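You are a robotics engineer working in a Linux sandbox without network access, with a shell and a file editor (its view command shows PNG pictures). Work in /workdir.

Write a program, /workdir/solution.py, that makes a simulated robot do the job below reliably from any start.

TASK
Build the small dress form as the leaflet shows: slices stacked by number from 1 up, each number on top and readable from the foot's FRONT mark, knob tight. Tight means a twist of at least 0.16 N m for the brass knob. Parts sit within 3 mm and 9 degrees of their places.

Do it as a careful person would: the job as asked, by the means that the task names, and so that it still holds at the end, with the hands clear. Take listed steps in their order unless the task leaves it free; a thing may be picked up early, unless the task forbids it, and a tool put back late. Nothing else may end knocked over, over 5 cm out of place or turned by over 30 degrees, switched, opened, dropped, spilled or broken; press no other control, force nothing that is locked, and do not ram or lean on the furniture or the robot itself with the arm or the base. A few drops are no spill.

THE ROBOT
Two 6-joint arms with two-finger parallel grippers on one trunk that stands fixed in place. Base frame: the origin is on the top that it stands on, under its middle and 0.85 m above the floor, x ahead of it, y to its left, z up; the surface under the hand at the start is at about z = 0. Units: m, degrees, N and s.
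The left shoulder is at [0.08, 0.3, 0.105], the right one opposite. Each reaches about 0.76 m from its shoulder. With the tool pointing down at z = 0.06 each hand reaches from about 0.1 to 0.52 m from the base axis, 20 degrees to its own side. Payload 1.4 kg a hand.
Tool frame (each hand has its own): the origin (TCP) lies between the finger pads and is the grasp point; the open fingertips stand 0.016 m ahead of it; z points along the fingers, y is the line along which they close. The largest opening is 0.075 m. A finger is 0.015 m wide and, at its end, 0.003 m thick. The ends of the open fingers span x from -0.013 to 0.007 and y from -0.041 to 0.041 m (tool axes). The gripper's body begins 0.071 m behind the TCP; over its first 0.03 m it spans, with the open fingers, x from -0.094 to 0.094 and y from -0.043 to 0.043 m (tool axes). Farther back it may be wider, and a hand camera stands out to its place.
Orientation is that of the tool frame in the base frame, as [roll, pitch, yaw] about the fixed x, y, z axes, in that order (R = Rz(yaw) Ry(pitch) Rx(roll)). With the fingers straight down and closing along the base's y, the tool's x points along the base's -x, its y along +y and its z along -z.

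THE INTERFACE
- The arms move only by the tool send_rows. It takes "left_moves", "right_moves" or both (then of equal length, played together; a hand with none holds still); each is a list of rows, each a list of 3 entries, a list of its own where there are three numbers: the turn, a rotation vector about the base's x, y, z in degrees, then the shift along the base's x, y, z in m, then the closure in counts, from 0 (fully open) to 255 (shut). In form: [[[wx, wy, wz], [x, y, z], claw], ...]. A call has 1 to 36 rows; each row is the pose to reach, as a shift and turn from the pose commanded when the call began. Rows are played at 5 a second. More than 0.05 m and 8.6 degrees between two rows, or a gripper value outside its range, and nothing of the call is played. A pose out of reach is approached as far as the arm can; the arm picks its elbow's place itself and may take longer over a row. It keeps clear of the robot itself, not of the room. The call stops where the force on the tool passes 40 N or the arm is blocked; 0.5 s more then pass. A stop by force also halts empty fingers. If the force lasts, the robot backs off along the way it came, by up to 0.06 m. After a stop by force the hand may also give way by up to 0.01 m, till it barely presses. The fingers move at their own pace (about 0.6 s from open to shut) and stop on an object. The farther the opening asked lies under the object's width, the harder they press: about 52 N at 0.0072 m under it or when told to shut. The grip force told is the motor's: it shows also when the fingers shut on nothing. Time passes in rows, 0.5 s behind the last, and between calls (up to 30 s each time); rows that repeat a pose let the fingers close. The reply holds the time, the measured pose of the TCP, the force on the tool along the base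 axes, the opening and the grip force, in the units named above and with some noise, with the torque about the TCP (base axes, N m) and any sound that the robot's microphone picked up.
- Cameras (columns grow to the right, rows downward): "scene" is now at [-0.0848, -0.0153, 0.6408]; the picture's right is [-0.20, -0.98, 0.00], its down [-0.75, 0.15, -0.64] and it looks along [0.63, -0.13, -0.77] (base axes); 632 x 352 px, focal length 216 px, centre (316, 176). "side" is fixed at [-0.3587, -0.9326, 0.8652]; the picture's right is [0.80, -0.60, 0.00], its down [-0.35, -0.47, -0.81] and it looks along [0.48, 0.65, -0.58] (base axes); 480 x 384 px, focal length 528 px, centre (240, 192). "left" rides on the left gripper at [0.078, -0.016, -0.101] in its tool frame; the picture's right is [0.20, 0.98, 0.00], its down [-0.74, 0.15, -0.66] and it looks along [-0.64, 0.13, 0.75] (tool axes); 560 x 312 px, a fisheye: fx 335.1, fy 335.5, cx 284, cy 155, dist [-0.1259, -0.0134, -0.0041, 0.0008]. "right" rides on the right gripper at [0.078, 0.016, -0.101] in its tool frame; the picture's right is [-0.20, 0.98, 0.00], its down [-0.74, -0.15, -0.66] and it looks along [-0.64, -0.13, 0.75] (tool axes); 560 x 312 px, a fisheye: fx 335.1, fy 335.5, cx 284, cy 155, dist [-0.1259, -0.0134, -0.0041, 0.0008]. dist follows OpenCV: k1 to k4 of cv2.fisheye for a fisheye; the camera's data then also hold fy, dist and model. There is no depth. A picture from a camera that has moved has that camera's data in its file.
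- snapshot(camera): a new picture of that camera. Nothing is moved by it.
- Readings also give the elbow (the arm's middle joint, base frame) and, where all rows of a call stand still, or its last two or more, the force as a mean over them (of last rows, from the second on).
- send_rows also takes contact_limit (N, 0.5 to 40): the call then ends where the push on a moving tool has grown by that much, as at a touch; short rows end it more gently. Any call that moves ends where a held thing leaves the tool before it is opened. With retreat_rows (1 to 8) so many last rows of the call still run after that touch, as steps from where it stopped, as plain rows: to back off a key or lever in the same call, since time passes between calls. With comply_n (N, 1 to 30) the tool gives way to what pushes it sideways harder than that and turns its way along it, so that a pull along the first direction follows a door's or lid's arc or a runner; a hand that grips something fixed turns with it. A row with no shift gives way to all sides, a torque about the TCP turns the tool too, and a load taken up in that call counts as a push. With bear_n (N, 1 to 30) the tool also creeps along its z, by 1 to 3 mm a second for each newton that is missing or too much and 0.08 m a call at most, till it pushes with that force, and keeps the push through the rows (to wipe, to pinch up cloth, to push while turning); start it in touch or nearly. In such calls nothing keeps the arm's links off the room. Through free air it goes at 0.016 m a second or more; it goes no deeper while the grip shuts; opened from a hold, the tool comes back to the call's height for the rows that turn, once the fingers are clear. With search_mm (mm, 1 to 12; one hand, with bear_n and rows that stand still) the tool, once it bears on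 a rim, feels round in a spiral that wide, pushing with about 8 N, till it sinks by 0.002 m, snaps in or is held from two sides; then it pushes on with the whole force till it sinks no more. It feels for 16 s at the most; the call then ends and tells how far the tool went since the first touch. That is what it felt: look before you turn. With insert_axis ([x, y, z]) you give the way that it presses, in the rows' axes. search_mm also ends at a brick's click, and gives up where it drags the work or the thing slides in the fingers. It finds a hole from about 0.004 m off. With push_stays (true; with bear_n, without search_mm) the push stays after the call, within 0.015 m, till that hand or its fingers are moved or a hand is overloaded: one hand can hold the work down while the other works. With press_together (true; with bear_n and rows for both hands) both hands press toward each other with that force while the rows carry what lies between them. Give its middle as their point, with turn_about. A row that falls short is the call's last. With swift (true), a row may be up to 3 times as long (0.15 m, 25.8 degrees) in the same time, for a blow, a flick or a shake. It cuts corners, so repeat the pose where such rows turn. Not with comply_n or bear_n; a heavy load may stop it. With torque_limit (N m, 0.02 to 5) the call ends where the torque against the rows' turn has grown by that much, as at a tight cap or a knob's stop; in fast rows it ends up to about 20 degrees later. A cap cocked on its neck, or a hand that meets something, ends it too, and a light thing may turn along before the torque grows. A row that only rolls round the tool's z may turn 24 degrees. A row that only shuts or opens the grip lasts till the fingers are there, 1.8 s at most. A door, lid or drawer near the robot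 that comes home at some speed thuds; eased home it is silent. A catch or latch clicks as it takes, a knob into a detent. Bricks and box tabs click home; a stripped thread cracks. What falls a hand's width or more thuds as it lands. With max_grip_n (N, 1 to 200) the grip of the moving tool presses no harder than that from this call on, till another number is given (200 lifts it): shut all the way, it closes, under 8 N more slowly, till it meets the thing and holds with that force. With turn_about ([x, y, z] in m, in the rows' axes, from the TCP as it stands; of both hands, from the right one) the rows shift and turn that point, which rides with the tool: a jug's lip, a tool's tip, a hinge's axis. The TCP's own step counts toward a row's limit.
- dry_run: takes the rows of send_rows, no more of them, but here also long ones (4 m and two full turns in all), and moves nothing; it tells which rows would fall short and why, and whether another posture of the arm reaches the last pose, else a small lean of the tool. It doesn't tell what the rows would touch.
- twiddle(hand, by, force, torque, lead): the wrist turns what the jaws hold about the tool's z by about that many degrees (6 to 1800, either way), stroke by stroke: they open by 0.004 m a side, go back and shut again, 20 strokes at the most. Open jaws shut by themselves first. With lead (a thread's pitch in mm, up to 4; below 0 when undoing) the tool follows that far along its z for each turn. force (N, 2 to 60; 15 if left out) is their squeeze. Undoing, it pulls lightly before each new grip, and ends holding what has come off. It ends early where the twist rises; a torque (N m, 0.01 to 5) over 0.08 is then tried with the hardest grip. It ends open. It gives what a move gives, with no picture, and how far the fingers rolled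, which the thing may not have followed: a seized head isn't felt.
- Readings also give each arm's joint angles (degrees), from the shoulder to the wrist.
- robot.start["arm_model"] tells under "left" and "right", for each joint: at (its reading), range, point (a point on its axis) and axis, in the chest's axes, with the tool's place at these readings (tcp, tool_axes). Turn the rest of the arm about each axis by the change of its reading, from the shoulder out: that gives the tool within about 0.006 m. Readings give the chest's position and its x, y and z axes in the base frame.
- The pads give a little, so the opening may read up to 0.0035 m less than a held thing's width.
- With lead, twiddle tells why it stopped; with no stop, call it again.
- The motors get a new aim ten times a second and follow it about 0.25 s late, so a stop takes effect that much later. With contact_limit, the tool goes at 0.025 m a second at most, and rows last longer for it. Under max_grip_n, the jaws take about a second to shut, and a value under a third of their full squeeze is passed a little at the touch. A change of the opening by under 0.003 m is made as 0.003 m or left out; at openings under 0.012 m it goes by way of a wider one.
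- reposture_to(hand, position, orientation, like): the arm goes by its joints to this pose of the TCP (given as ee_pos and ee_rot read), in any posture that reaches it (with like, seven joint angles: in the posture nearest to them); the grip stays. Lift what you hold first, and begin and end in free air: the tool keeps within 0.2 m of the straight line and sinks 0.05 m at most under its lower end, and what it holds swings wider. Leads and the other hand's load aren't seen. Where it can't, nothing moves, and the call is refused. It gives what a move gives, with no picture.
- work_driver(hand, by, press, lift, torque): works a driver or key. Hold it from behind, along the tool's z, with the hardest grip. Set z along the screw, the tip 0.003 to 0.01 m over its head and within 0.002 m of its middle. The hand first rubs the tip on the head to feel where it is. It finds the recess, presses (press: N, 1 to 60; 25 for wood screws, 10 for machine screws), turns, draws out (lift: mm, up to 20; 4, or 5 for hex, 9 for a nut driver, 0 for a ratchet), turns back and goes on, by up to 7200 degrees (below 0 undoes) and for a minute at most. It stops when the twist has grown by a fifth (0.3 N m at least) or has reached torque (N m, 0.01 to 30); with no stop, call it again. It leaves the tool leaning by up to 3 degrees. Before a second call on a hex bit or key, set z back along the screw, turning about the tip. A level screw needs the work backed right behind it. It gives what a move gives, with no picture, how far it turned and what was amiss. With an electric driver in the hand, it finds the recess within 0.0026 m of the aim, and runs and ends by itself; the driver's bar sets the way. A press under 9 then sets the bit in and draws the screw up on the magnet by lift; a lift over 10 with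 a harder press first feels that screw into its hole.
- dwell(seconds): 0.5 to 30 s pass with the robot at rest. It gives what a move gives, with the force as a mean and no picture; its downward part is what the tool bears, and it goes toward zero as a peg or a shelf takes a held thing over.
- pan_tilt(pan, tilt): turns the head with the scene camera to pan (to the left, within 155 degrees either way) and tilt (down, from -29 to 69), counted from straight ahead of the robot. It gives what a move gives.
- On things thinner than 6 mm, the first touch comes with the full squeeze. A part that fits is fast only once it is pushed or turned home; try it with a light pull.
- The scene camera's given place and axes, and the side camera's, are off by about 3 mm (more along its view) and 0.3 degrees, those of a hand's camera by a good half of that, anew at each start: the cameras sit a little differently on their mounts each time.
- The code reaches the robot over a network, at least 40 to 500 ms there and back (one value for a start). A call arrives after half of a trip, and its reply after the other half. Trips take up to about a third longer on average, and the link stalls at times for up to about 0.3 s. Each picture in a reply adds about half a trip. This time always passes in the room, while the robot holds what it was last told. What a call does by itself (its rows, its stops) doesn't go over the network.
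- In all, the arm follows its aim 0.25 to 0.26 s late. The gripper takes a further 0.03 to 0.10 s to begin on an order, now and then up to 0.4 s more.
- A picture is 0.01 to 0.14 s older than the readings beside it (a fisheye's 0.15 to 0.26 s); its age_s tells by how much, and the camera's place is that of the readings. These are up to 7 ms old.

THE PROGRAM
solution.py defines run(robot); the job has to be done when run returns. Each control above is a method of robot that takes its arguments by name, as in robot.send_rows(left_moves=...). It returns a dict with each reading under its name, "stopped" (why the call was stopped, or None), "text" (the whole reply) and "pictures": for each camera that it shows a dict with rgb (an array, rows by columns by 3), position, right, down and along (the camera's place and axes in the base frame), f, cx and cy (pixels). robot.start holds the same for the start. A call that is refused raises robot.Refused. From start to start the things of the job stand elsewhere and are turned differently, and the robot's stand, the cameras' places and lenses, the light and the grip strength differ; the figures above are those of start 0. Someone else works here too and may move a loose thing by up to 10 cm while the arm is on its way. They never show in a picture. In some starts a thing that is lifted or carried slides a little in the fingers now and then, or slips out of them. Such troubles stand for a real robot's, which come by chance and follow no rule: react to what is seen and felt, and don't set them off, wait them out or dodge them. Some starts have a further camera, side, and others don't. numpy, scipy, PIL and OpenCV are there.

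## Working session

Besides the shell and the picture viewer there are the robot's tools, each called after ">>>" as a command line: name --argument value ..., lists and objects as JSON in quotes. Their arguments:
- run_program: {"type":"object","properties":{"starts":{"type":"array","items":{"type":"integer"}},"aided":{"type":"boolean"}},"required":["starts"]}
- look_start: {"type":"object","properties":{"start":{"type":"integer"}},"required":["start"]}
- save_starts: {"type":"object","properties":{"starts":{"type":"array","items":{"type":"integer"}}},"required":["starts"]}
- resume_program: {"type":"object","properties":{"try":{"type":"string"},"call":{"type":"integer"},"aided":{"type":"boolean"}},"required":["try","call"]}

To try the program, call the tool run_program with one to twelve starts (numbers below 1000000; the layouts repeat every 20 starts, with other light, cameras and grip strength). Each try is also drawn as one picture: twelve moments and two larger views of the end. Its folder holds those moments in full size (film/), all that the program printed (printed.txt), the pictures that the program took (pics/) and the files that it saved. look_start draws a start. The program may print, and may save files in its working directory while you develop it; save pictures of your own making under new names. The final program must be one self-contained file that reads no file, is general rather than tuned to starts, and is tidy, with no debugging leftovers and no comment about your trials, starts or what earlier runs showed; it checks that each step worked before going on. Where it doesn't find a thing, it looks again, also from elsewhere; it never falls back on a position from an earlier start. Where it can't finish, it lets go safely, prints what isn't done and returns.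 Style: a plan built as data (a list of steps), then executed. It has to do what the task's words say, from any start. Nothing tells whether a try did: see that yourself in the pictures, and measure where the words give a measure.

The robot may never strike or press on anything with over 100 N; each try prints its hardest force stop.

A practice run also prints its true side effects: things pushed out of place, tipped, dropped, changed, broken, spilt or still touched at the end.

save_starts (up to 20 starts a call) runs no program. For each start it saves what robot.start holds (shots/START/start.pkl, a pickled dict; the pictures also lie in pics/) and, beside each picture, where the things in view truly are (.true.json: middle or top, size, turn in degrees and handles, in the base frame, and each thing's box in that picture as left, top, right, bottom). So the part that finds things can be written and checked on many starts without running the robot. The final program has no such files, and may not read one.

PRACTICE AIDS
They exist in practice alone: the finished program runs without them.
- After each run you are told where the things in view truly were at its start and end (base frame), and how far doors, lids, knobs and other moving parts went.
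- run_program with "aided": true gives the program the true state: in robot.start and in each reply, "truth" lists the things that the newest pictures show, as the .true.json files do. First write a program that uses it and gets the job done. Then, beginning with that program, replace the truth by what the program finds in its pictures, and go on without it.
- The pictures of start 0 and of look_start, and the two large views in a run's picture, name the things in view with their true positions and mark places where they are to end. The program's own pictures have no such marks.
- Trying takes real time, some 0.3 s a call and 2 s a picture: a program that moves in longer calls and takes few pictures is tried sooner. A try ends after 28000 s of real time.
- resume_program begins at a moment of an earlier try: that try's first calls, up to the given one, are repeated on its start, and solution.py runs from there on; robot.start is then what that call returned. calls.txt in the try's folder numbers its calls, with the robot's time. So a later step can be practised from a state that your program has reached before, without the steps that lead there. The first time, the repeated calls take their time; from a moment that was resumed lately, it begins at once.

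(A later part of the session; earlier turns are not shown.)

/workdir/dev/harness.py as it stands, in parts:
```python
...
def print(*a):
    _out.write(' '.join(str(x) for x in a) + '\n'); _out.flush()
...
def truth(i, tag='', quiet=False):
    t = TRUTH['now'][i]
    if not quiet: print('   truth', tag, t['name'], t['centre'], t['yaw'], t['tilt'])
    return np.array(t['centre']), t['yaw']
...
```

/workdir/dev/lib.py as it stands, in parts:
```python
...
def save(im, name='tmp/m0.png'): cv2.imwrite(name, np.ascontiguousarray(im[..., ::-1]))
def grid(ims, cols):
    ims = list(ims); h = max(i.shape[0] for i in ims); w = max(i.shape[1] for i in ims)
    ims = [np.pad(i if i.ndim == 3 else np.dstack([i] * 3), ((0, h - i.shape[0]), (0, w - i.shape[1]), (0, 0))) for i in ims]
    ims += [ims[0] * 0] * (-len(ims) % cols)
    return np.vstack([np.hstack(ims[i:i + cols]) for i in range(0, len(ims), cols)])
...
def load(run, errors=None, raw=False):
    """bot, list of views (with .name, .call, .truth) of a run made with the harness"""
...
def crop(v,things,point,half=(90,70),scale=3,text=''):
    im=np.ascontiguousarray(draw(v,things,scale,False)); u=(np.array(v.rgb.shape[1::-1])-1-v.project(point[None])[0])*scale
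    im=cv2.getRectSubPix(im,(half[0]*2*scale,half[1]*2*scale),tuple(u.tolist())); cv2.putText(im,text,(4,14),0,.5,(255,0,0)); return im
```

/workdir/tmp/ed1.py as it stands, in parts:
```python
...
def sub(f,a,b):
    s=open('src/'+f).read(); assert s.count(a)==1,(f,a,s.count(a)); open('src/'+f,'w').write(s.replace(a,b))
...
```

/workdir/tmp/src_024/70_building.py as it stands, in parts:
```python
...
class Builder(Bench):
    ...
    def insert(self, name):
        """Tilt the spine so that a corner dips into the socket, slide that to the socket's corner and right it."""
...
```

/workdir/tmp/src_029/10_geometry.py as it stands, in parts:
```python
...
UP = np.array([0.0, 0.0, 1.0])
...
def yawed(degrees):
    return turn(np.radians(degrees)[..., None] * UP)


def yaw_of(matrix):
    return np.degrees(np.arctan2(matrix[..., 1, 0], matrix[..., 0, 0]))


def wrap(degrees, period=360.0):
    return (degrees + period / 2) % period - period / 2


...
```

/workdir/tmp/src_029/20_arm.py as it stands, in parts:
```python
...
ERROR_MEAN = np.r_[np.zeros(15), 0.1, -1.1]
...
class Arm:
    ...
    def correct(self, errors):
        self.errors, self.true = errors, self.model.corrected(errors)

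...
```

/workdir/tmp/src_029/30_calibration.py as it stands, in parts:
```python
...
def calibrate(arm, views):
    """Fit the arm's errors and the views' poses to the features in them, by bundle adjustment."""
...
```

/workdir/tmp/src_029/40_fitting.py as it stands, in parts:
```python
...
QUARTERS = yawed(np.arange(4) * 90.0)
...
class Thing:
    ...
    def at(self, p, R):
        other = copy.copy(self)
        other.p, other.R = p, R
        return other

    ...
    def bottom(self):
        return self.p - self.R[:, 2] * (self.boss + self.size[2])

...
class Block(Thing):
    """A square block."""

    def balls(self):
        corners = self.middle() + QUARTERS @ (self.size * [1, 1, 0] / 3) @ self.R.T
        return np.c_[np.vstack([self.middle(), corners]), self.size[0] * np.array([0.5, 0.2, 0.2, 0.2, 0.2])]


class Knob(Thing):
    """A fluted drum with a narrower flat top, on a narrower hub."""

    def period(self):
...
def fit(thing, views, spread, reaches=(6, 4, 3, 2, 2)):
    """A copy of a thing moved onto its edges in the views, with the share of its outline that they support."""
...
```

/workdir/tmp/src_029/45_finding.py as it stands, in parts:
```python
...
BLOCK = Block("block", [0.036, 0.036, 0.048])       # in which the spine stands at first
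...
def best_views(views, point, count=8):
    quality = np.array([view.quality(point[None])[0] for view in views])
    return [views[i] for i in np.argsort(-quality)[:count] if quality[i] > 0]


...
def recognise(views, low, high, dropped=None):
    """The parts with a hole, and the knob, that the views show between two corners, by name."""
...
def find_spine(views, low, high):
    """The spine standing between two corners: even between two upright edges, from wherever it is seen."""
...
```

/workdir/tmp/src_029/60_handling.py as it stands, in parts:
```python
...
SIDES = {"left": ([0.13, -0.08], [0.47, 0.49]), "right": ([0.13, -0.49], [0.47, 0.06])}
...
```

```bash
cd /workdir && cat dev/harness.py | head -120 && cat dev/e29.py && cat dev/build.sh && cat dev/lib.py
```

```text
# ---- development harness (not part of the final program)
import pickle, time, traceback, os
np.set_printoptions(precision=2, suppress=True, linewidth=220)
_out = open('out.txt', 'w'); LOG = []; TRUTH = {}; COUNT = [0]
_print = print
def print(*a):
    _out.write(' '.join(str(x) for x in a) + '\n'); _out.flush()
_call = Bot.call
def _logged(self, control, **kw):
    r = _call(self, control, **kw); COUNT[0] += 1
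    if 'truth' in r: TRUTH['now'] = r['truth']
    if r.get('stopped'): print('   !! stop', COUNT[0], r['stopped'])
    for k in r:
        if k not in TRUTH['keys'] and k not in ('taken', 'truth') and 'joints allow' not in k and 'mean force' not in k: print('   !! note', COUNT[0], k, ':', str(r[k])[:200])
    LOG.append(('call', COUNT[0], control, {k: v for k, v in r.items() if k not in ('pictures', 'text')}))
    if control == 'snapshot' and kw['camera'] in ('scene', 'side'):
        LOG.append(('fixed', COUNT[0], kw['camera'], {k: v for k, v in r['pictures'][kw['camera']].items() if k != 'rgb'}))
    return r
Bot.call = _logged
_look = Arm.look
def _looked(self, *a, **k):
    v = _look(self, *a, **k)
    LOG.append(('view', COUNT[0], self.name, dict(links=v.joints, width=self.width(), errors=self.errors.copy())))
    return v
Arm.look = _looked
def state(arm, tag=''):
    r = arm.bot.reading; p, R = arm.pose(); pa, Ra = arm.true.forward(arm.aim)
    print(tag, '#%d' % COUNT[0], 't', r['time'], arm.name, 'at', p * 1e3, 'err', (p - pa) * 1e3, np.degrees(rotvec(R @ Ra.T)), 'F', r[arm.name + '_force'], r[arm.name + '_moment'], 'w', r[arm.name + '_gripper_width'], r[arm.name + '_grasp_force'])
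def truth(i, tag='', quiet=False):
    t = TRUTH['now'][i]
    if not quiet: print('   truth', tag, t['name'], t['centre'], t['yaw'], t['tilt'])
    return np.array(t['centre']), t['yaw']
class _P(pickle.Pickler):
    def persistent_id(self, o):
        if isinstance(o, type) and globals().get(o.__name__) is o and o.__module__ == __name__: return o.__name__
class _U(pickle.Unpickler):
    def persistent_load(self, n): return globals()[n]
_follow = Arm.follow
def _followed(self, aims, settle=False, **k):
    _follow(self, aims, settle, **k)
    if settle: LOG.append(('settle', COUNT[0], self.name, dict(aim=self.aim, command=self.command, motors=self.motors(), joints=self.joints(), load=self.load)))
Arm.follow = _followed
def checkpoint(bot, extra=None):
    robot, bot.robot = bot.robot, None
    with open('state%04d.pkl' % COUNT[0], 'wb') as f: _P(f).dump((bot, extra, COUNT[0], LOG[0]))
    bot.robot = robot
    print('== checkpoint', COUNT[0])
def restore(robot, run, call):
    bot, extra, COUNT[0], LOG[0] = _U(open('/workdir/runs/%s/state%04d.pkl' % (run, call), 'rb')).load()
    TRUTH['keys'] = set(LOG[0][1])
    bot.robot = robot
    return bot, extra
def guarded(f):
    def run(robot):
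        TRUTH['now'] = robot.start.get('truth'); TRUTH['keys'] = set(robot.start)
        LOG.append(('start', {k: v for k, v in robot.start.items()}))
        try: f(robot)
        except Exception: print(traceback.format_exc())
        finally: pickle.dump(LOG, open('log.pkl', 'wb'))
    return run
CAL = {13: ([0,-0.22,0.31,3.5,-0.72,-4.53,-0.96,1.18,0.02,0.12,-0.21,0.01,17.8,-1.46,-6.51,0.1,-1.09], [0.01,0.5,-0.36,0.38,0.87,-0.13,-1.05,-0.33,-1.19,-0.04,-0.19,0.01,2.06,2.73,-2.28,0.1,-1.1]),
       10: ([0.01,0.37,-0.65,-1.56,1.43,0.68,1.78,-1.34,-3.52,0.11,-0.22,0.04,-7.27,-3.44,-2.74,0.1,-1.1], [0.01,0.36,-0.17,0.19,2.02,0.81,0.35,2.07,-4.16,0.04,-0.19,-0.07,1.99,5.3,-2.24,0.1,-1.1])}
def calibrated(robot):
    b = Bot(robot); n = 13 if robot.start['truth'][0]['yaw'] == -84 else 10
    for a, e in zip((b.left, b.right), CAL[n]): a.correct(np.array(e, float))
    return b
NAMES = ['foot', 'spine', 'column', 'hem'] + ['slice %d' % i for i in range(1, 13)]
def note(*a, thing=None, held=None):
    print('#%d' % COUNT[0], *a)
    t = thing if thing is not None else held
    if t is not None: LOG.append(('fit', COUNT[0], a[0], dict(name=t.name, p=t.p, R=t.R, held=held is not None, bare=getattr(t, 'bare', 0), parts=[(x.name, x.p, x.R) for x in getattr(t, 'parts', ())])))


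_works, _run = works, run
def works(builder, step):
    b = builder.bot; i = PLAN.index(step) if step in PLAN else -1
    print('STEP', i, step, b.reading['time'], '#%d' % COUNT[0], 'cpu %.0f' % time.process_time())
    ok = _works(builder, step)
    if not ok: print('TROUBLE #%d' % COUNT[0], step)
    if not ok or step[0] in ('plant', 'set_knob', 'screw') or step[-1] == 'cap' or step == ('recover',): b.call('snapshot', camera='scene')
    checkpoint(b, (builder, i + ok))
    return ok
run = guarded(_run)
#!/bin/sh
# build.sh [run call]
cd /workdir
{ cat src/*.py dev/harness.py; if [ -n "$1" ]; then echo "RESUME = ('$1', $2)"; else echo "RESUME = None"; fi; cat dev/${3:-e17}.py; } > solution.py
python -m pyflakes solution.py 2>/dev/null; python -c "import ast;ast.parse(open('solution.py').read())"
# loads the program's sources for offline work
import pickle, glob, sys, json, os
import numpy as np
np.set_printoptions(precision=2, suppress=True, linewidth=220)
for _f in sorted(glob.glob('/workdir/%s/*.py' % os.environ.get('SRC', 'src'))):
    exec(compile(open(_f).read(), _f, 'exec'), globals())
class FakeRobot:
    def __init__(s, start): s.start = start
def fakebot(n):
    return Bot(FakeRobot(pickle.load(open('/workdir/shots/%d/start.pkl' % n, 'rb'))))
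def plot(x, y, xl, yl, size=(560, 260), hl=(), title='', colour=(0, 0, 200), im=None):
    if im is None: im = np.full((size[1], size[0], 3), 255, np.uint8)
    u = lambda a: ((np.asarray(a, float) - xl[0]) / (xl[1] - xl[0]) * size[0]).astype(int)
    v = lambda a: ((yl[1] - np.asarray(a, float)) / (yl[1] - yl[0]) * size[1]).astype(int)
    for z in hl: cv2.line(im, (0, int(v(z))), (size[0], int(v(z))), (255, 0, 0), 1)
    for a, b in zip(u(x), v(y)): cv2.circle(im, (int(a), int(b)), 1, colour, -1)
    cv2.putText(im, title, (4, 14), 0, .45, (0, 0, 0)); cv2.rectangle(im, (0, 0), (size[0] - 1, size[1] - 1), (0, 0, 0))
    return im
def save(im, name='tmp/m0.png'): cv2.imwrite(name, np.ascontiguousarray(im[..., ::-1]))
def grid(ims, cols):
    ims = list(ims); h = max(i.shape[0] for i in ims); w = max(i.shape[1] for i in ims)
    ims = [np.pad(i if i.ndim == 3 else np.dstack([i] * 3), ((0, h - i.shape[0]), (0, w - i.shape[1]), (0, 0))) for i in ims]
    ims += [ims[0] * 0] * (-len(ims) % cols)
    return np.vstack([np.hstack(ims[i:i + cols]) for i in range(0, len(ims), cols)])
from PIL import Image
def load(run, errors=None, raw=False):
    """bot, list of views (with .name, .call, .truth) of a run made with the harness"""
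    L = pickle.load(open(run + '/log.pkl', 'rb')); b = Bot(FakeRobot(L[0][1]))
    fs = sorted([f for f in glob.glob(run + '/pics/*.png') if not os.path.basename(f).startswith('000') and 'scene' not in f], key=lambda f: int(os.path.basename(f).split('_')[0]))
    fs = [f for f in fs if 'side' not in f]; fs = fs[len(fs) - sum(e[0] == 'view' for e in L):]
    V = []; tr = L[0][1].get('truth')
    for e in L[1:]:
        if e[0] == 'call': tr = e[3].get('truth', tr)
        if e[0] == 'view':
            f = fs[len(V)]; assert e[2] in f
            a = getattr(b, e[2]); a.correct((e[3]['errors'] if len(e[3]['errors']) > 12 and not raw else ERROR_MEAN) if errors is None else errors[e[2]])
            v = View(dict(L[0][1]['pictures'][e[2]], rgb=np.array(Image.open(f).convert('RGB'))))
            a.placed(v, e[3]['links'], e[3]['width']); v.name, v.call, v.truth, v.width, v.file = e[2], e[1], tr, e[3]['width'], f
            V.append(v)
    return b, V
def draw(v, things=(), scale=2, mask=True):
    im = cv2.resize(v.rgb, None, fx=scale, fy=scale, interpolation=cv2.INTER_CUBIC)
    if mask:
        cs = cv2.findContours(cv2.resize(v.free, None, fx=scale, fy=scale, interpolation=0), cv2.RETR_LIST, 1)[0]; cv2.drawContours(im, cs, -1, (255, 255, 0), 1)
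    for t in things:
        P, _, s = t.outline(v.p); s = s & v.sees(P)
        for u in (v.project(P[s]) + .5) * scale - .5: cv2.circle(im, tuple((u * 8).round().astype(int).tolist()), 8, (0, 255, 0), -1, cv2.LINE_AA, 3)
    return im[::-1, ::-1] if v.dist is not None else im
def note(*a,**k): print(*a)
class _U(pickle.Unpickler):
    def persistent_load(self, n): return globals()[n]
def state(run, call):
    bot, extra, _, _ = _U(open('/workdir/runs/%s/state%04d.pkl' % (run, call), 'rb')).load()
    return bot, extra[0]
PARTS={t.name:t for t in STACK+[KNOB,FOOT,SPINE]}
def fits(run):
    out=[]
    for e in pickle.load(open(run+'/log.pkl','rb')):
        if e[0]=='fit':
            d=e[3]; t=PARTS[d['name']].at(d['p'],d['R']); t.call,t.tag,t.held=e[1],e[2],d['held']
            if d['name']=='spine': t.bare=d['bare']; t.parts=[PARTS[n].at(p,R) for n,p,R in d['parts']]
            out.append(t)
    return out
def crop(v,things,point,half=(90,70),scale=3,text=''):
    im=np.ascontiguousarray(draw(v,things,scale,False)); u=(np.array(v.rgb.shape[1::-1])-1-v.project(point[None])[0])*scale
    im=cv2.getRectSubPix(im,(half[0]*2*scale,half[1]*2*scale),tuple(u.tolist())); cv2.putText(im,text,(4,14),0,.5,(255,0,0)); return im
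```

```bash
cd /workdir && for s in 200 202 204 205 209 211 212 218 219; do echo "== $s"; grep -n "turned to\|pressed\|screw" runs/029_start$s/out.txt | tail -7 | cut -c1-150; done
```

```text
== 200
635:#1287    turned to -79.8 False [-0.02, 0.03, 0.09] [0.9, -3.1, 0.6]
636:#1291    turned to -79.8 False [0.0, -0.06, 0.11] [0.7, -3.1, -0.9]
637:#1295    turned to -79.9 False [0.05, -0.05, 0.1] [0.7, -3.2, 0.3]
640:#1299    turned to -27.6 True [0.02, 0.0, -0.05] [0.2, 0.3, 0.1]
641:#1304    turned to -38.2 False [0.03, 0.1, 0.35] [3.3, 0.0, 2.7]
644:#1308    turned to -2.8 True [-0.09, -0.02, -0.07] [-2.0, -0.3, 0.6]
648:#1314    turned to -27.6 True [0.01, 0.16, 0.22] [1.2, 0.4, 0.2]
== 202
577:#1196    turned to -79.2 False [0.04, -0.05, 0.13] [-0.6, -3.2, 0.4]
578:#1200    turned to -79.1 False [0.0, -0.04, 0.1] [-0.6, -4.0, -0.7]
579:#1204    turned to -79.4 False [-0.04, -0.11, 0.09] [0.2, -2.9, -0.3]
580:#1208    turned to -79.3 False [0.04, -0.06, 0.13] [0.8, -1.9, 0.8]
581:#1212    turned to -79.3 False [0.01, -0.1, 0.07] [0.2, -2.4, -0.1]
584:#1216    turned to -26.3 True [0.0, 0.01, 0.01] [-1.6, 0.0, 0.4]
589:#1223    turned to -35.4 True [-0.02, 0.08, 0.19] [0.8, -0.5, 0.2]
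== 204
640:#1295    turned to -79.5 False [0.0, -0.06, 0.07] [0.2, -3.4, 1.0]
641:#1299    turned to -79.7 False [-0.08, 0.03, 0.08] [0.0, -2.4, -0.2]
642:#1303    turned to -79.2 False [-0.04, 0.02, 0.06] [-0.9, -3.4, 0.2]
643:#1307    turned to -79.9 False [-0.07, -0.07, 0.09] [0.1, -3.0, -0.5]
644:#1311    turned to -79.7 False [-0.06, -0.02, 0.09] [1.3, -2.7, -0.9]
647:#1315    turned to -32.0 True [0.03, -0.05, 0.01] [-0.2, 0.7, -0.6]
652:#1322    turned to -33.6 True [-0.03, 0.09, 0.14] [-0.2, -0.5, 0.2]
== 205
664:#1305    turned to -79.8 False [0.01, 0.04, 0.11] [1.2, -1.8, -0.3]
665:#1309    turned to -79.8 False [0.02, 0.08, 0.08] [0.8, -2.1, 0.6]
666:#1313    turned to -79.7 False [0.04, 0.02, 0.07] [-0.3, -2.1, -1.0]
669:#1317    turned to -68.5 True [0.01, 0.03, -0.02] [0.1, 1.1, 0.9]
670:#1322    turned to -38.8 False [0.06, 0.09, 0.22] [3.5, 0.7, 0.6]
673:#1326    turned to -1.6 True [-0.24, 0.13, 0.03] [-2.6, -0.9, 0.2]
677:#1332    turned to -25.9 True [-0.03, 0.12, 0.18] [1.6, -0.4, 1.2]
== 209
578:#1212    turned to -79.4 False [-0.05, 0.01, 0.07] [0.1, -2.3, 0.2]
579:#1216    turned to -79.7 False [0.01, 0.01, 0.13] [0.8, -3.1, -0.4]
580:#1220    turned to -79.6 False [-0.01, -0.02, 0.07] [1.1, -2.7, 0.0]
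581:#1224    turned to -79.3 False [-0.01, 0.03, 0.09] [-0.6, -2.1, -0.8]
582:#1228    turned to -79.7 False [-0.06, -0.02, 0.1] [0.1, -2.6, -0.5]
585:#1232    turned to -10.2 True [-0.11, 0.06, -0.05] [-1.5, -0.6, 0.1]
590:#1239    turned to -31.1 True [-0.07, 0.12, 0.15] [0.3, -0.5, 0.3]
== 211
630:#1313    turned to -36.4 False [-0.07, 0.12, 0.51] [2.7, -0.7, 1.7]
631:screw: the knob did not get tight
632:TROUBLE #1314 ('screw',)
636:STEP 22 ('screw',) 3787.2 #1322 cpu 138
638:#1327    pressed [ 0.46  3.15 -0.1 ] [0.1, 0.5, 9.5]
641:#1333    turned to -0.8 True [-0.03, 0.1, 0.08] [-1.9, -1.1, -0.7]
645:#1339    turned to -25.8 True [-0.01, 0.06, 0.17] [0.6, -0.6, 0.9]
== 212
567:#1203    turned to -79.3 False [-0.02, 0.09, 0.11] [0.7, -2.8, -0.1]
568:#1207    turned to -79.6 False [0.02, 0.0, 0.13] [0.0, -3.5, 1.0]
569:#1211    turned to -79.9 False [0.09, 0.01, 0.09] [0.5, -3.6, -1.0]
572:#1215    turned to -42.5 True [0.0, 0.08, 0.06] [-0.6, -0.1, -1.2]
573:#1220    turned to -37.6 False [0.1, 0.02, 0.36] [1.4, -0.4, -0.8]
576:#1224    turned to -2.2 True [-0.07, 0.09, -0.01] [-2.6, -0.6, 0.6]
581:#1231    turned to -26.4 True [0.0, 0.13, 0.26] [0.9, -0.4, 1.4]
== 218
621:#1291    turned to -80.1 False [0.02, -0.06, 0.05] [1.5, -3.6, -0.4]
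622:#1295    turned to -80.1 False [0.07, -0.07, 0.09] [1.2, -3.1, 0.2]
623:#1299    turned to -79.9 False [0.09, -0.08, 0.12] [1.1, -4.3, -0.7]
626:#1303    turned to -11.9 True [0.0, 0.02, -0.05] [-1.0, -0.1, 0.0]
627:#1308    turned to -37.5 False [0.1, 0.04, 0.35] [1.7, -0.1, -0.6]
630:#1312    turned to -1.1 True [-0.09, 0.05, -0.04] [-1.3, -1.4, -0.3]
634:#1318    turned to -33.1 True [0.06, 0.03, 0.14] [0.3, -0.4, 0.8]
== 219
627:#1285    turned to -80.2 False [0.01, -0.05, 0.06] [2.0, -2.4, -0.2]
628:#1289    turned to -80.0 False [0.03, -0.02, 0.1] [1.4, -3.6, 0.7]
629:#1293    turned to -80.3 False [0.06, -0.06, 0.04] [1.8, -1.8, 0.6]
632:#1297    turned to -70.2 True [0.08, 0.01, 0.05] [0.5, 1.6, 2.8]
633:#1302    turned to -38.0 False [0.18, -0.01, 0.34] [1.3, -1.9, 0.3]
636:#1306    turned to -0.9 True [-0.03, 0.08, -0.01] [-2.2, 0.0, -0.5]
640:#1312    turned to -26.1 True [0.0, 0.16, 0.24] [1.0, -0.9, -0.3]
```

```bash
cd /workdir && sed -n '600,650p' runs/029_start211/out.txt | cut -c1-200; ls runs/029_start211 | grep -v state; ls runs | tail -20
```

```text
#1221    turned to -79.5 False [0.01, -0.06, 0.05] [-0.7, -3.6, 0.1]
#1225    turned to -79.6 False [0.02, 0.01, 0.08] [1.4, -3.3, 0.3]
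#1229    turned to -79.7 False [0.0, 0.0, 0.09] [1.4, -3.2, 0.0]
#1233    turned to -79.6 False [-0.01, -0.02, 0.08] [1.6, -2.3, -0.2]
#1237    turned to -79.5 False [-0.03, 0.06, 0.06] [-0.5, -3.0, -0.1]
#1241    turned to -79.6 False [-0.01, 0.0, 0.1] [0.3, -2.2, 0.5]
#1245    turned to -79.6 False [-0.05, 0.04, 0.11] [0.0, -3.2, -0.3]
#1249    turned to -79.5 False [-0.06, 0.07, 0.08] [0.2, -3.6, 0.0]
#1253    turned to -79.7 False [0.01, 0.04, 0.08] [0.7, -2.7, -0.1]
#1257    turned to -79.7 False [-0.01, 0.05, 0.08] [0.5, -3.5, -0.4]
#1261    turned to -79.3 False [-0.06, 0.02, 0.06] [1.3, -1.1, -0.4]
#1265    turned to -79.8 False [0.05, 0.01, 0.09] [1.3, -2.6, 0.4]
#1269    turned to -79.5 False [0.0, 0.08, 0.09] [1.0, -3.8, -0.8]
#1273    turned to -79.5 False [0.07, 0.02, 0.09] [0.7, -2.6, -0.5]
#1277    turned to -79.5 False [-0.04, 0.04, 0.09] [0.7, -2.9, 0.5]
   !! stop 1281 stopped in row 5 (right hand): the torque grew by the amount asked; the commanded pose is now the measured one
   !! note 1281 stopped in row 5 (right hand) : the torque grew by the amount asked; the commanded pose is now the measured one
#1281    turned to -15.9 True [-0.02, 0.04, -0.03] [-0.8, 0.6, 0.2]
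#1286    turned to -38.1 False [0.05, 0.09, 0.32] [3.0, -0.2, 0.5]
   !! stop 1290 stopped in row 3 (right hand): the torque grew by the amount asked; the commanded pose is now the measured one
   !! note 1290 stopped in row 3 (right hand) : the torque grew by the amount asked; the commanded pose is now the measured one
#1290    turned to -2.2 True [-0.04, 0.04, -0.06] [-3.3, 0.1, 0.1]
#1295    turned to -36.4 False [0.09, 0.04, 0.51] [1.8, -1.5, -1.0]
   !! stop 1299 stopped in row 4 (right hand): the torque grew by the amount asked; the commanded pose is now the measured one
   !! note 1299 stopped in row 4 (right hand) : the torque grew by the amount asked; the commanded pose is now the measured one
#1299    turned to -0.4 True [-0.08, 0.08, 0.01] [-2.0, 0.3, 1.0]
#1304    turned to -37.2 False [0.02, 0.07, 0.52] [2.1, -1.6, 1.9]
   !! stop 1308 stopped in row 3 (right hand): the torque grew by the amount asked; the commanded pose is now the measured one
   !! note 1308 stopped in row 3 (right hand) : the torque grew by the amount asked; the commanded pose is now the measured one
#1308    turned to -2.1 True [-0.08, 0.08, -0.04] [-2.1, -0.4, 0.5]
#1313    turned to -36.4 False [-0.07, 0.12, 0.51] [2.7, -0.7, 1.7]
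screw: the knob did not get tight
TROUBLE #1314 ('screw',)
== checkpoint 1315
STEP 23 ('recover',) 3771.3 #1315 cpu 138
== checkpoint 1322
STEP 22 ('screw',) 3787.2 #1322 cpu 138
#1323 steady [-0.74  2.66  5.29  6.72  5.29  3.65  0.3 ]
#1327    pressed [ 0.46  3.15 -0.1 ] [0.1, 0.5, 9.5]
   !! stop 1333 stopped in row 3 (right hand): the torque grew by the amount asked; the commanded pose is now the measured one
   !! note 1333 stopped in row 3 (right hand) : the torque grew by the amount asked; the commanded pose is now the measured one
#1333    turned to -0.8 True [-0.03, 0.1, 0.08] [-1.9, -1.1, -0.7]
#1336    trim [ 1.4  -1.17  0.99]
   !! stop 1339 stopped in row 6 (right hand): the torque grew by the amount asked; the commanded pose is now the measured one
   !! note 1339 stopped in row 6 (right hand) : the torque grew by the amount asked; the commanded pose is now the measured one
#1339    turned to -25.8 True [-0.01, 0.06, 0.17] [0.6, -0.6, 0.9]
== checkpoint 1341
STEP 23 ('recover',) 3828.9 #1341 cpu 138
== checkpoint 1348
The dress form is built and its knob is tight.
calls.txt
film
film.png
log.pkl
out.txt
pics
printed.txt
solution.py
028_start138
028_start143
028_start144
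028_start147
028_start151
028_start167
028_start171
028_start187
029_start200
029_start202
029_start203
029_start204
029_start205
029_start207
029_start209
029_start211
029_start212
029_start216
029_start218
029_start219
```

```bash
cd /workdir && sed -n '630,655p' runs/029_start200/out.txt | cut -c1-220; cat runs/029_start200/printed.txt | head; ls runs/029_start200/film runs/029_start200/pics | tail -20; tail -30 runs/029_start200/calls.txt | cut -c1-200
```

```text
#1267    turned to -79.8 False [0.05, -0.02, 0.08] [-0.5, -2.9, 0.2]
#1271    turned to -79.7 False [0.03, -0.03, 0.08] [0.4, -4.6, 0.2]
#1275    turned to -79.6 False [0.0, 0.01, 0.06] [0.5, -3.0, -0.6]
#1279    turned to -79.8 False [0.0, 0.0, 0.08] [0.9, -3.4, -0.7]
#1283    turned to -79.9 False [0.03, -0.04, 0.08] [0.9, -3.6, -1.5]
#1287    turned to -79.8 False [-0.02, 0.03, 0.09] [0.9, -3.1, 0.6]
#1291    turned to -79.8 False [0.0, -0.06, 0.11] [0.7, -3.1, -0.9]
#1295    turned to -79.9 False [0.05, -0.05, 0.1] [0.7, -3.2, 0.3]
   !! stop 1299 stopped in row 9 (right hand): the torque grew by the amount asked; the commanded pose is now the measured one
   !! note 1299 stopped in row 9 (right hand) : the torque grew by the amount asked; the commanded pose is now the measured one
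#1299    turned to -27.6 True [0.02, 0.0, -0.05] [0.2, 0.3, 0.1]
#1304    turned to -38.2 False [0.03, 0.1, 0.35] [3.3, 0.0, 2.7]
   !! stop 1308 stopped in row 4 (right hand): the torque grew by the amount asked; the commanded pose is now the measured one
   !! note 1308 stopped in row 4 (right hand) : the torque grew by the amount asked; the commanded pose is now the measured one
#1308    turned to -2.8 True [-0.09, -0.02, -0.07] [-2.0, -0.3, 0.6]
#1311    trim [-0.75 -0.82  1.13]
   !! stop 1314 stopped in row 9 (right hand): the torque grew by the amount asked; the commanded pose is now the measured one
   !! note 1314 stopped in row 9 (right hand) : the torque grew by the amount asked; the commanded pose is now the measured one
#1314    turned to -27.6 True [0.01, 0.16, 0.22] [1.2, 0.4, 0.2]
== checkpoint 1316
STEP 23 ('recover',) 4193.6 #1316 cpu 136
== checkpoint 1323
The dress form is built and its knob is tight.
925_right.json
925_right.png
943_right.json
943_right.png
952_right.json
952_right.png
955_right.json
955_right.png
957_left.json
957_left.png
960_right.json
960_right.png
962_left.json
962_left.png
977_left.json
977_left.png
980_left.json
980_left.png
999_right.json
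999_right.png
1294 4127.2 s send_rows
1295 4136.3 s send_rows
1296 4138.1 s send_rows
1297 4141.5 s send_rows
1298 4143.4 s send_rows
1299 4147.5 s send_rows
1300 4149.1 s send_rows
1301 4150.6 s send_rows
1302 4155.9 s send_rows
1303 4157.8 s send_rows
1304 4165.6 s send_rows
1305 4167.2 s send_rows
1306 4169.7 s send_rows
1307 4171.6 s send_rows
1308 4173.1 s send_rows
1309 4174.8 s send_rows
1310 4176.2 s send_rows
1311 4181.9 s send_rows
1312 4186.5 s send_rows
1313 4188.4 s send_rows
1314 4191.7 s send_rows
1315 4193.6 s send_rows
1316 4194.0 s snapshot
1317 4195.9 s send_rows
1318 4197.9 s send_rows
1319 4199.6 s send_rows
1320 4202.3 s send_rows
1321 4207.0 s send_rows
1322 4210.9 s send_rows
1323 4211.2 s snapshot
```

```bash
cd /workdir && ls runs/029_start200/film; python - <<'E'
from PIL import Image
import glob
f=sorted(glob.glob('runs/029_start200/film/*'))
for x in f[-3:]: print(x, Image.open(x).size)
print(Image.open('runs/029_start200/film.png').size)
E
grep -h "!! note" runs/029_start*/out.txt | grep -v "torque grew" | cut -c1-170 | awk '{$3="";print}' | sort | uniq -c | sort -rn | head -20
```

```text
00_0s.png
01_80s.png
02_263s.png
03_506s.png
04_874s.png
05_1211s.png
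06_1811s.png
07_2369s.png
08_2924s.png
09_3420s.png
10_4070s.png
11_4212s.png
runs/029_start200/film/09_3420s.png (640, 400)
runs/029_start200/film/10_4070s.png (640, 400)
runs/029_start200/film/11_4212s.png (640, 400)
(1280, 1000)
      1 !! note  stopped in row 6 (right hand) : the held thing left the tool; the commanded pose is now the measured one
      1 !! note  stopped in row 5 (right hand) : the held thing left the tool; the commanded pose is now the measured one
      1 !! note  right hand out of reach, approached as far as the arm can : row 17 (row 17: the arm would meet the other arm; short by 0.015 m and 5.0 degrees)
      1 !! note  heard : thud
```

View /workdir/runs/029_start211/film.png

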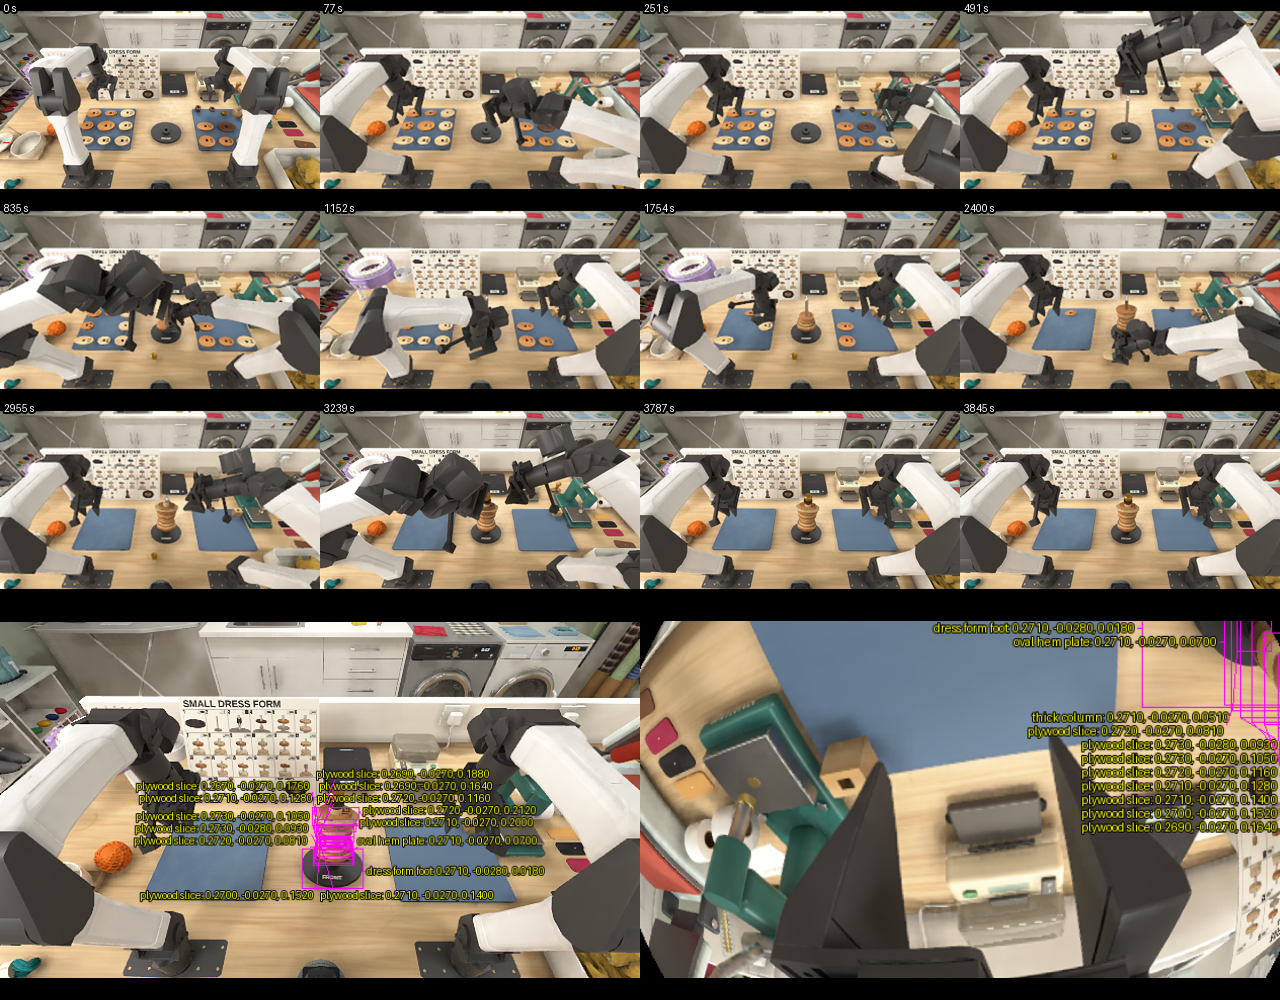

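```bash
cd /workdir && cat dev/z7.py dev/z6.py dev/w3.py dev/u4.py; cat dev/fake.py
```

```text
from lib import *
import re
for run in sorted(glob.glob('runs/02[5789]_*')):
    if not os.path.exists(run+'/out.txt'): continue
    m=re.search(r'#(\d+) grip spine',open(run+'/out.txt').read())
    if not m: continue
    c=int(m.group(1)); L=pickle.load(open(run+'/log.pkl','rb')); R={e[1]:e[3] for e in L if e[0]=='call'}
    if 'truth' not in R[c]: continue
    s=[e[3] for e in L if e[0]=='fit' and e[2]=='sight'][0]; T=lambda k,i:R[k]['truth'][i]
    z=lambda k:R[k]['right_ee_pos'][2]*1e3
    print(run[5:],'est yaw err %5.1f'%wrap(yaw_of(s['R'])-T(c-1,1)['yaw'],90),'twist',T(c,1)['yaw']-T(c-1,1)['yaw'],T(c+1,1)['yaw']-T(c-1,1)['yaw'],T(c+2,1)['yaw']-T(c-1,1)['yaw'],'tilt',T(c,1)['tilt'],T(c+1,1)['tilt'],T(c+2,1)['tilt'],'rise %.0f %.0f'%(z(c+1)-z(c),z(c+2)-z(c)),'Fz',R[c+1]['right_force'][2],R[c+2]['right_force'][2],'hem',((np.array(T(c+1,3)['centre'])-T(c-1,3)['centre'])*1e3).round(),((np.array(T(c+3,3)['centre'])-T(c-1,3)['centre'])*1e3).round(),'end',((np.array(T(c+2,1)['centre'])-T(c-1,1)['centre'])*1e3).round())
from lib import *
note=lambda *a,**k:None
def true_col(v):
    t=[t for t in v.truth if 'column' in t['name']][0]; return np.array(t['centre'])
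for run,first,last in [('028_start187',144,159),('028_start187',2,58),('028_start127',144,158),('028_start147',144,159),('028_start147',160,172),('028_start167',2,58)]:
    b,V=load('runs/'+run); vs=[v for v in V if first<=v.call<=last and v.name=='right']
    if first<10:
        e=[v for v in V if v.name=='right' and v.call>100][0]; b,V=load('runs/'+run,errors=dict(right=b.right.errors,left=b.left.errors)); vs=[v for v in V if first<=v.call<=last and v.name=='right']
    c=true_col(vs[0]); holes,_=spots(vs,[.3,-.54],[.55,-.3]); d=np.linalg.norm((holes-c)[:,:2],axis=1)
    print(run,len(vs),c,'hole rank',d.argmin(),holes[d.argmin()]*1e3)
    spot=holes[d.argmin()]; near=best_views(vs,spot)
    hole=max((fit(Hole("hole", [HOLE] * 3).at(spot, yawed(yaw)), near, ANY_WAY) for yaw in (0.0, 30.0, 60.0)),key=lambda hole: hole.support)
    print('   hole %.2f tilt %.0f'%(hole.support,hole.tilt()),hole.p*1e3,[(p.name,'%.2f'%p.support,'%.0f'%p.tilt()) for p in parts_around(hole,near)])
# full pictures with fits: run call...
from lib import *
run=sys.argv[1]; b,V=load('runs/'+run); F=fits('runs/'+run); ims=[]
for c in map(int,sys.argv[2:]):
    v=[v for v in V if v.call<=c][-1]; im=np.ascontiguousarray(draw(v,[t for t in F if t.call==c],1,False)); cv2.putText(im,'%s #%d'%(v.name,v.call),(4,14),0,.5,(255,0,0)); ims.append(im)
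save(grid(ims,3))
# truth of chosen things per call: run first last index...
from lib import *
run,a,b=sys.argv[1],int(sys.argv[2]),int(sys.argv[3]); idx=[int(x) for x in sys.argv[4:]]
for e in pickle.load(open('runs/%s/log.pkl'%run,'rb')):
    if e[0]=='call' and a<=e[1]<=b:
        r=e[3]; print(e[1],e[2][:4],r.get('time'),'L',np.round(np.array(r.get('left_ee_pos',[0]))*1e3).astype(int),'R',np.round(np.array(r.get('right_ee_pos',[0]))*1e3).astype(int),'w',r.get('left_gripper_width'),r.get('right_gripper_width'),[(np.round(np.array(r['truth'][i]['centre'])*1e3).astype(int).tolist(),r['truth'][i]['yaw'],r['truth'][i]['tilt']) for i in idx if 'truth' in r and len(r['truth'])>i], r.get('heard',''))
# kinematic dry run of the plan on surveyed layouts
import prep, lib, time, traceback
from prep import *
def things_of(run):
    f='tmp/things_%s.pkl'%run
    b,V=cached('runs/'+run)
    if not os.path.exists(f):
        F=recognise([v for v in V if v.name=='left'],*SIDES['left']); F.update(recognise([v for v in V if v.name=='right'],*SIDES['right']))
        pickle.dump({k:(t.p,t.R) for k,t in F.items()},open(f,'wb'))
    D=pickle.load(open(f,'rb')); T={t.name:t.at(*D[t.name]) for t in [FOOT,KNOB]+STACK if t.name in D}
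    tr=V[-1].truth[1]; T['spine']=SPINE.at(np.r_[tr['centre'][:2],.261],yawed(tr['yaw'])); T['block']=BLOCK.at(np.r_[tr['centre'][:2],.048],yawed(tr['yaw']))
    if 'column' not in T:
        R=turn(np.radians([0,26,0]))@yawed(25.); T['column']=STACK[0].at(V[-1].truth[2]['centre']+.015*R[:,2],R)
    return b,T
ROWS=[0]; LOW=[1]
def send(self,commands,**k): self.command=commands[-1]; ROWS[0]+=len(commands)+4; return True
def grip(self,width,rows=3,**k):
    ROWS[0]+=7; self._w=width if width else self._want-.001; return self._w
def ffit(thing,views,spread,reaches=()):
    t=thing.changed(np.zeros(6)); t.support=.9; return t
_g=Bench.grip
def bgrip(self,arm,t): arm._want=t.size[1]; _g(self,arm,t)
def flower(s,pose,levels,lag):
    l=0 if levels[0]==-.004 else levels[-1]+(.01 if lag>.01 else .002); s.move(*pose(l)); return l
N=[0]
_res=Builder.resists
def resists(s,*a): s.hand._want=.029; N[0]+=1; return _res(s,*a)
_follow=Arm.follow
def follow(s,aims,settle=False,**k):
    if k and N[0]>=28: _follow(s,aims[:5]); s.bot.reading['stopped']='torque'; raise Trouble('x')
    _follow(s,aims,settle)
FLIP=set(os.environ.get('FLIP','').split(','))
def lettering(t,v):
    return 0. if t.name in FLIP else .1
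_shed=Bench.shed
def shed(s,arm,lean):
    t=arm.held; t0=time.time(); _shed(s,arm,lean); FLIP.discard(t.name); print('   shed took',time.time()-t0)
    if t.name!='spine': s.things[t.name]=lib.PARTS[t.name].at(s.lost[t.name]+.02*UP,yawed(33.))
def fsearch(s,n):
    t=s.things[n]; s.things[n]=lib.PARTS[n].at(t.p,t.R)
def patch():
    Bench.search=fsearch
    Arm.send=send; Arm.grip=grip; Arm.joints=lambda s:s.aim; Arm.width=lambda s:getattr(s,'_w',.075); Bench.grip=bgrip; Builder.resists=resists; Arm.follow=follow; Bench.shed=shed
    lib.fit=ffit; lib.locate=lambda t,v,s,*a,**k:ffit(t,v,s); Arm.lower=flower; Arm.look=lambda s:(lambda v:(setattr(v,'p',s.camera(s.aim,s.errors)[0]),v)[1])(copy.copy(s.eye)); lib.readable=lambda t,v:t; lib.lettering=lettering
    lib.note=lambda *a,**k: print('   ',*a) if a[0] in SHOW and (a[0]!='carry' or not os.environ.get('Q') or float(a[3].split()[1])<2) else None
SHOW=("pull out","stand up",'carry','stuck','steady','shed')
if __name__=='__main__':
    L=[(run,)+things_of(run) for run in sys.argv[1:]]; patch()
    for run,b,T in L:
        B=Builder(b); B.things=T; B.unknown=[]; t=time.time(); ROWS[0]=0; N[0]=0; print(run); FLIP.update(os.environ.get('FLIP','').split(','))
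        try:
            for step in PLAN[2:]: getattr(B,step[0])(*step[1:])
        except Exception: print(step,traceback.format_exc())
        print('  cpu',time.time()-t,'sim',ROWS[0]/5)
```

```bash
cd /workdir && cat dev/ed1.py && cat > tmp/ed.py <<'E'
import sys; sys.path.insert(0,'dev')
from ed1 import *
sub('src/40_fitting.py','''    """A square block."""

''','''    """A square block."""

    def edges(self, eye):
        side = np.c_[np.full(8, 0.5), np.linspace(-0.4, 0.4, 8), np.zeros(8)] * self.size
        down = np.linspace(0.1, 0.7, 8)[:, None] * self.size * -UP
        top = [(side @ quarter.T, np.tile(quarter[:, 1], (8, 1)), np.full(8, True)) for quarter in QUARTERS]
        return top + [(corner + down, np.tile(UP, (8, 1)), np.full(8, (corner * (eye - corner) > 0).sum() == 1))
                      for corner in QUARTERS @ (self.size * [0.5, 0.5, 0])]

''')
E
python tmp/ed.py; cat > dev/a1.py <<'E'
# block yaw from the survey views
from lib import *
import re
note=lambda *a,**k:None
ims=[]
for run in sorted(glob.glob('runs/029_*'))+sorted(glob.glob('runs/027_*')):
    try:
        b,V=load(run)
        e=[v for v in V if v.name=='right' and v.call>100][0]
    except Exception as x: print(run,x); continue
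    L=pickle.load(open(run+'/log.pkl','rb')); er=[e[3]['errors'] for e in L if e[0]=='view' and e[2]=='right' and e[1]>100][0]
    b,V=load(run,errors=dict(right=er,left=er)); vs=[v for v in V if v.name=='right' and v.call<=58][:19]
    T=vs[-1].truth[1]; sp=find_spine(vs,*SIDES['right'])
    if sp is None: print(run,'none'); continue
    near=best_views(vs,sp.p*[1,1,0]+.048*UP)
    fs=[fit(BLOCK.at(sp.p*[1,1,0]+.048*UP,yawed(yaw_of(sp.R)+d)),near,[.003,.003,.003,0,0,.2]) for d in (0.,30.,60.)]
    f=max(fs,key=lambda f:f.support)
    print(run[5:],T['yaw'],'spine err %.1f'%wrap(yaw_of(sp.R)-T['yaw'],90),'block err %.1f'%wrap(yaw_of(f.R)-T['yaw'],90),len(near),['%.2f'%x.support for x in fs],(f.p-sp.p*[1,1,0])*1e3)
    if len(ims)<12: ims.append(crop(near[0],[f],f.p,(70,60),2,run[-3:]))
save(grid(ims,4))
E
time python dev/a1.py
```

```text
import re
def sub(f,a,b):
    s=open('src/'+f).read(); assert s.count(a)==1,(f,a,s.count(a)); open('src/'+f,'w').write(s.replace(a,b))
def cut(f,a,b,new=''):
    s=open('src/'+f).read(); i=s.index(a); j=s.index(b,i); open('src/'+f,'w').write(s[:i]+new+s[j:])
029_start200 -90.0 spine err -0.7 block err -13.9 7 ['0.34', '0.38', '0.34'] [-5.07  0.61 50.55]
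runs/029_start202 none
029_start203 -90.0 spine err -6.7 block err 5.5 2 ['0.50', '0.52', '0.46'] [  0.49 -13.13  36.83]
runs/029_start204 none
029_start205 -90.0 spine err 1.2 block err -20.0 7 ['0.38', '0.36', '0.38'] [-7.11  1.07 49.61]
029_start207 -90.0 spine err -14.3 block err -28.6 8 ['0.45', '0.46', '0.45'] [-2.6   1.83 49.95]
029_start209 -88.0 spine err -0.5 block err -21.9 8 ['0.28', '0.28', '0.31'] [-1.45 -1.46 46.13]
029_start211 -90.0 spine err -1.8 block err -28.6 8 ['0.33', '0.32', '0.34'] [-3.53  2.36 48.94]
029_start212 -90.0 spine err -0.3 block err -7.1 7 ['0.28', '0.29', '0.29'] [-3.38  2.49 49.99]
029_start216 -90.0 spine err 8.6 block err -40.7 5 ['0.43', '0.38', '0.42'] [-1.21  5.95 48.05]
runs/029_start218 none
029_start219 -90.0 spine err -0.2 block err 33.8 8 ['0.34', '0.33', '0.33'] [-6.43  2.48 50.83]
027_start121 -90.0 spine err -0.7 block err -26.9 8 ['0.39', '0.37', '0.38'] [-6.73  0.89 53.19]
027_start122 -90.0 spine err -0.0 block err -4.4 7 ['0.41', '0.38', '0.40'] [-7.15  1.89 54.81]
027_start126 -90.0 spine err -2.0 block err -25.9 7 ['0.35', '0.36', '0.37'] [-4.34 -2.83 51.28]
027_start127 -90.0 spine err 3.4 block err 13.6 6 ['0.30', '0.30', '0.29'] [-6.3   3.15 54.97]
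027_start131 -90.0 spine err -5.0 block err 4.5 8 ['0.33', '0.35', '0.32'] [-2.16  3.15 54.16]
027_start135 -90.0 spine err -0.8 block err -3.0 7 ['0.33', '0.30', '0.33'] [-5.91  1.66 49.79]
027_start136 -90.0 spine err 1.1 block err -19.4 7 ['0.38', '0.38', '0.39'] [-3.59  4.87 49.13]
027_start137 -90.0 spine err -0.9 block err -3.3 8 ['0.41', '0.42', '0.42'] [-2.73 -2.67 53.71]
027_start138 -90.0 spine err -12.8 block err -11.9 7 ['0.34', '0.35', '0.34'] [-6.37  1.7  51.51]
027_start143 -90.0 spine err -0.4 block err 1.4 8 ['0.27', '0.28', '0.27'] [-0.38  1.54 46.14]
027_start144 -90.0 spine err -0.1 block err 18.7 8 ['0.32', '0.32', '0.31'] [-6.65  3.46 54.57]
027_start149 -88.0 spine err -0.1 block err 37.1 8 ['0.37', '0.38', '0.38'] [-1.44 -0.98 47.82]Traceback (most recent call last):
  File "/workdir/tmp/ed.py", line 3, in <module>
    sub('src/40_fitting.py','''    """A square block."""
    ~~~^^^^^^^^^^^^^^^^^^^^^^^^^^^^^^^^^^^^^^^^^^^^^^^^^
    
    
    ...<8 lines>...
    
    
    ''')
    ^^^^
  File "/workdir/dev/ed1.py", line 3, in sub
    s=open('src/'+f).read(); assert s.count(a)==1,(f,a,s.count(a)); open('src/'+f,'w').write(s.replace(a,b))
      ~~~~^^^^^^^^^^
FileNotFoundError: [Errno 2] No such file or directory: 'src/src/40_fitting.py'

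real	1m41.141s
user	1m35.621s
sys	0m1.741s
```

```bash
cd /workdir && sed -i "s#'src/40#'40#" tmp/ed.py && python tmp/ed.py && cat > dev/a2.py <<'E'
# cache calibrated survey views of the right arm
from lib import *
note=lambda *a,**k:None
for run in sys.argv[1:]:
    f='tmp/sv_%s.pkl'%os.path.basename(run)
    if os.path.exists(f): continue
    b,V=load(run,raw=True); vs=[v for v in V if v.name=='right' and v.call<=58]
    b.right.correct(ERROR_MEAN); calibrate(b.right,vs); vs=vs[:19]
    foot=recognise(vs,[0.15, -0.15], [0.42, 0.12]).get('foot')
    for v in vs: v.p=v.p-foot.bottom()[2]*UP
    pickle.dump([v.__dict__ for v in vs],open(f,'wb'))
E
(python dev/a2.py runs/029_* > tmp/a2a.txt 2>&1 &  python dev/a2.py runs/027_* > tmp/a2b.txt 2>&1; wait); cat tmp/a2a.txt tmp/a2b.txt | tail; ls tmp/sv_* | wc -l
```

```text
24
```

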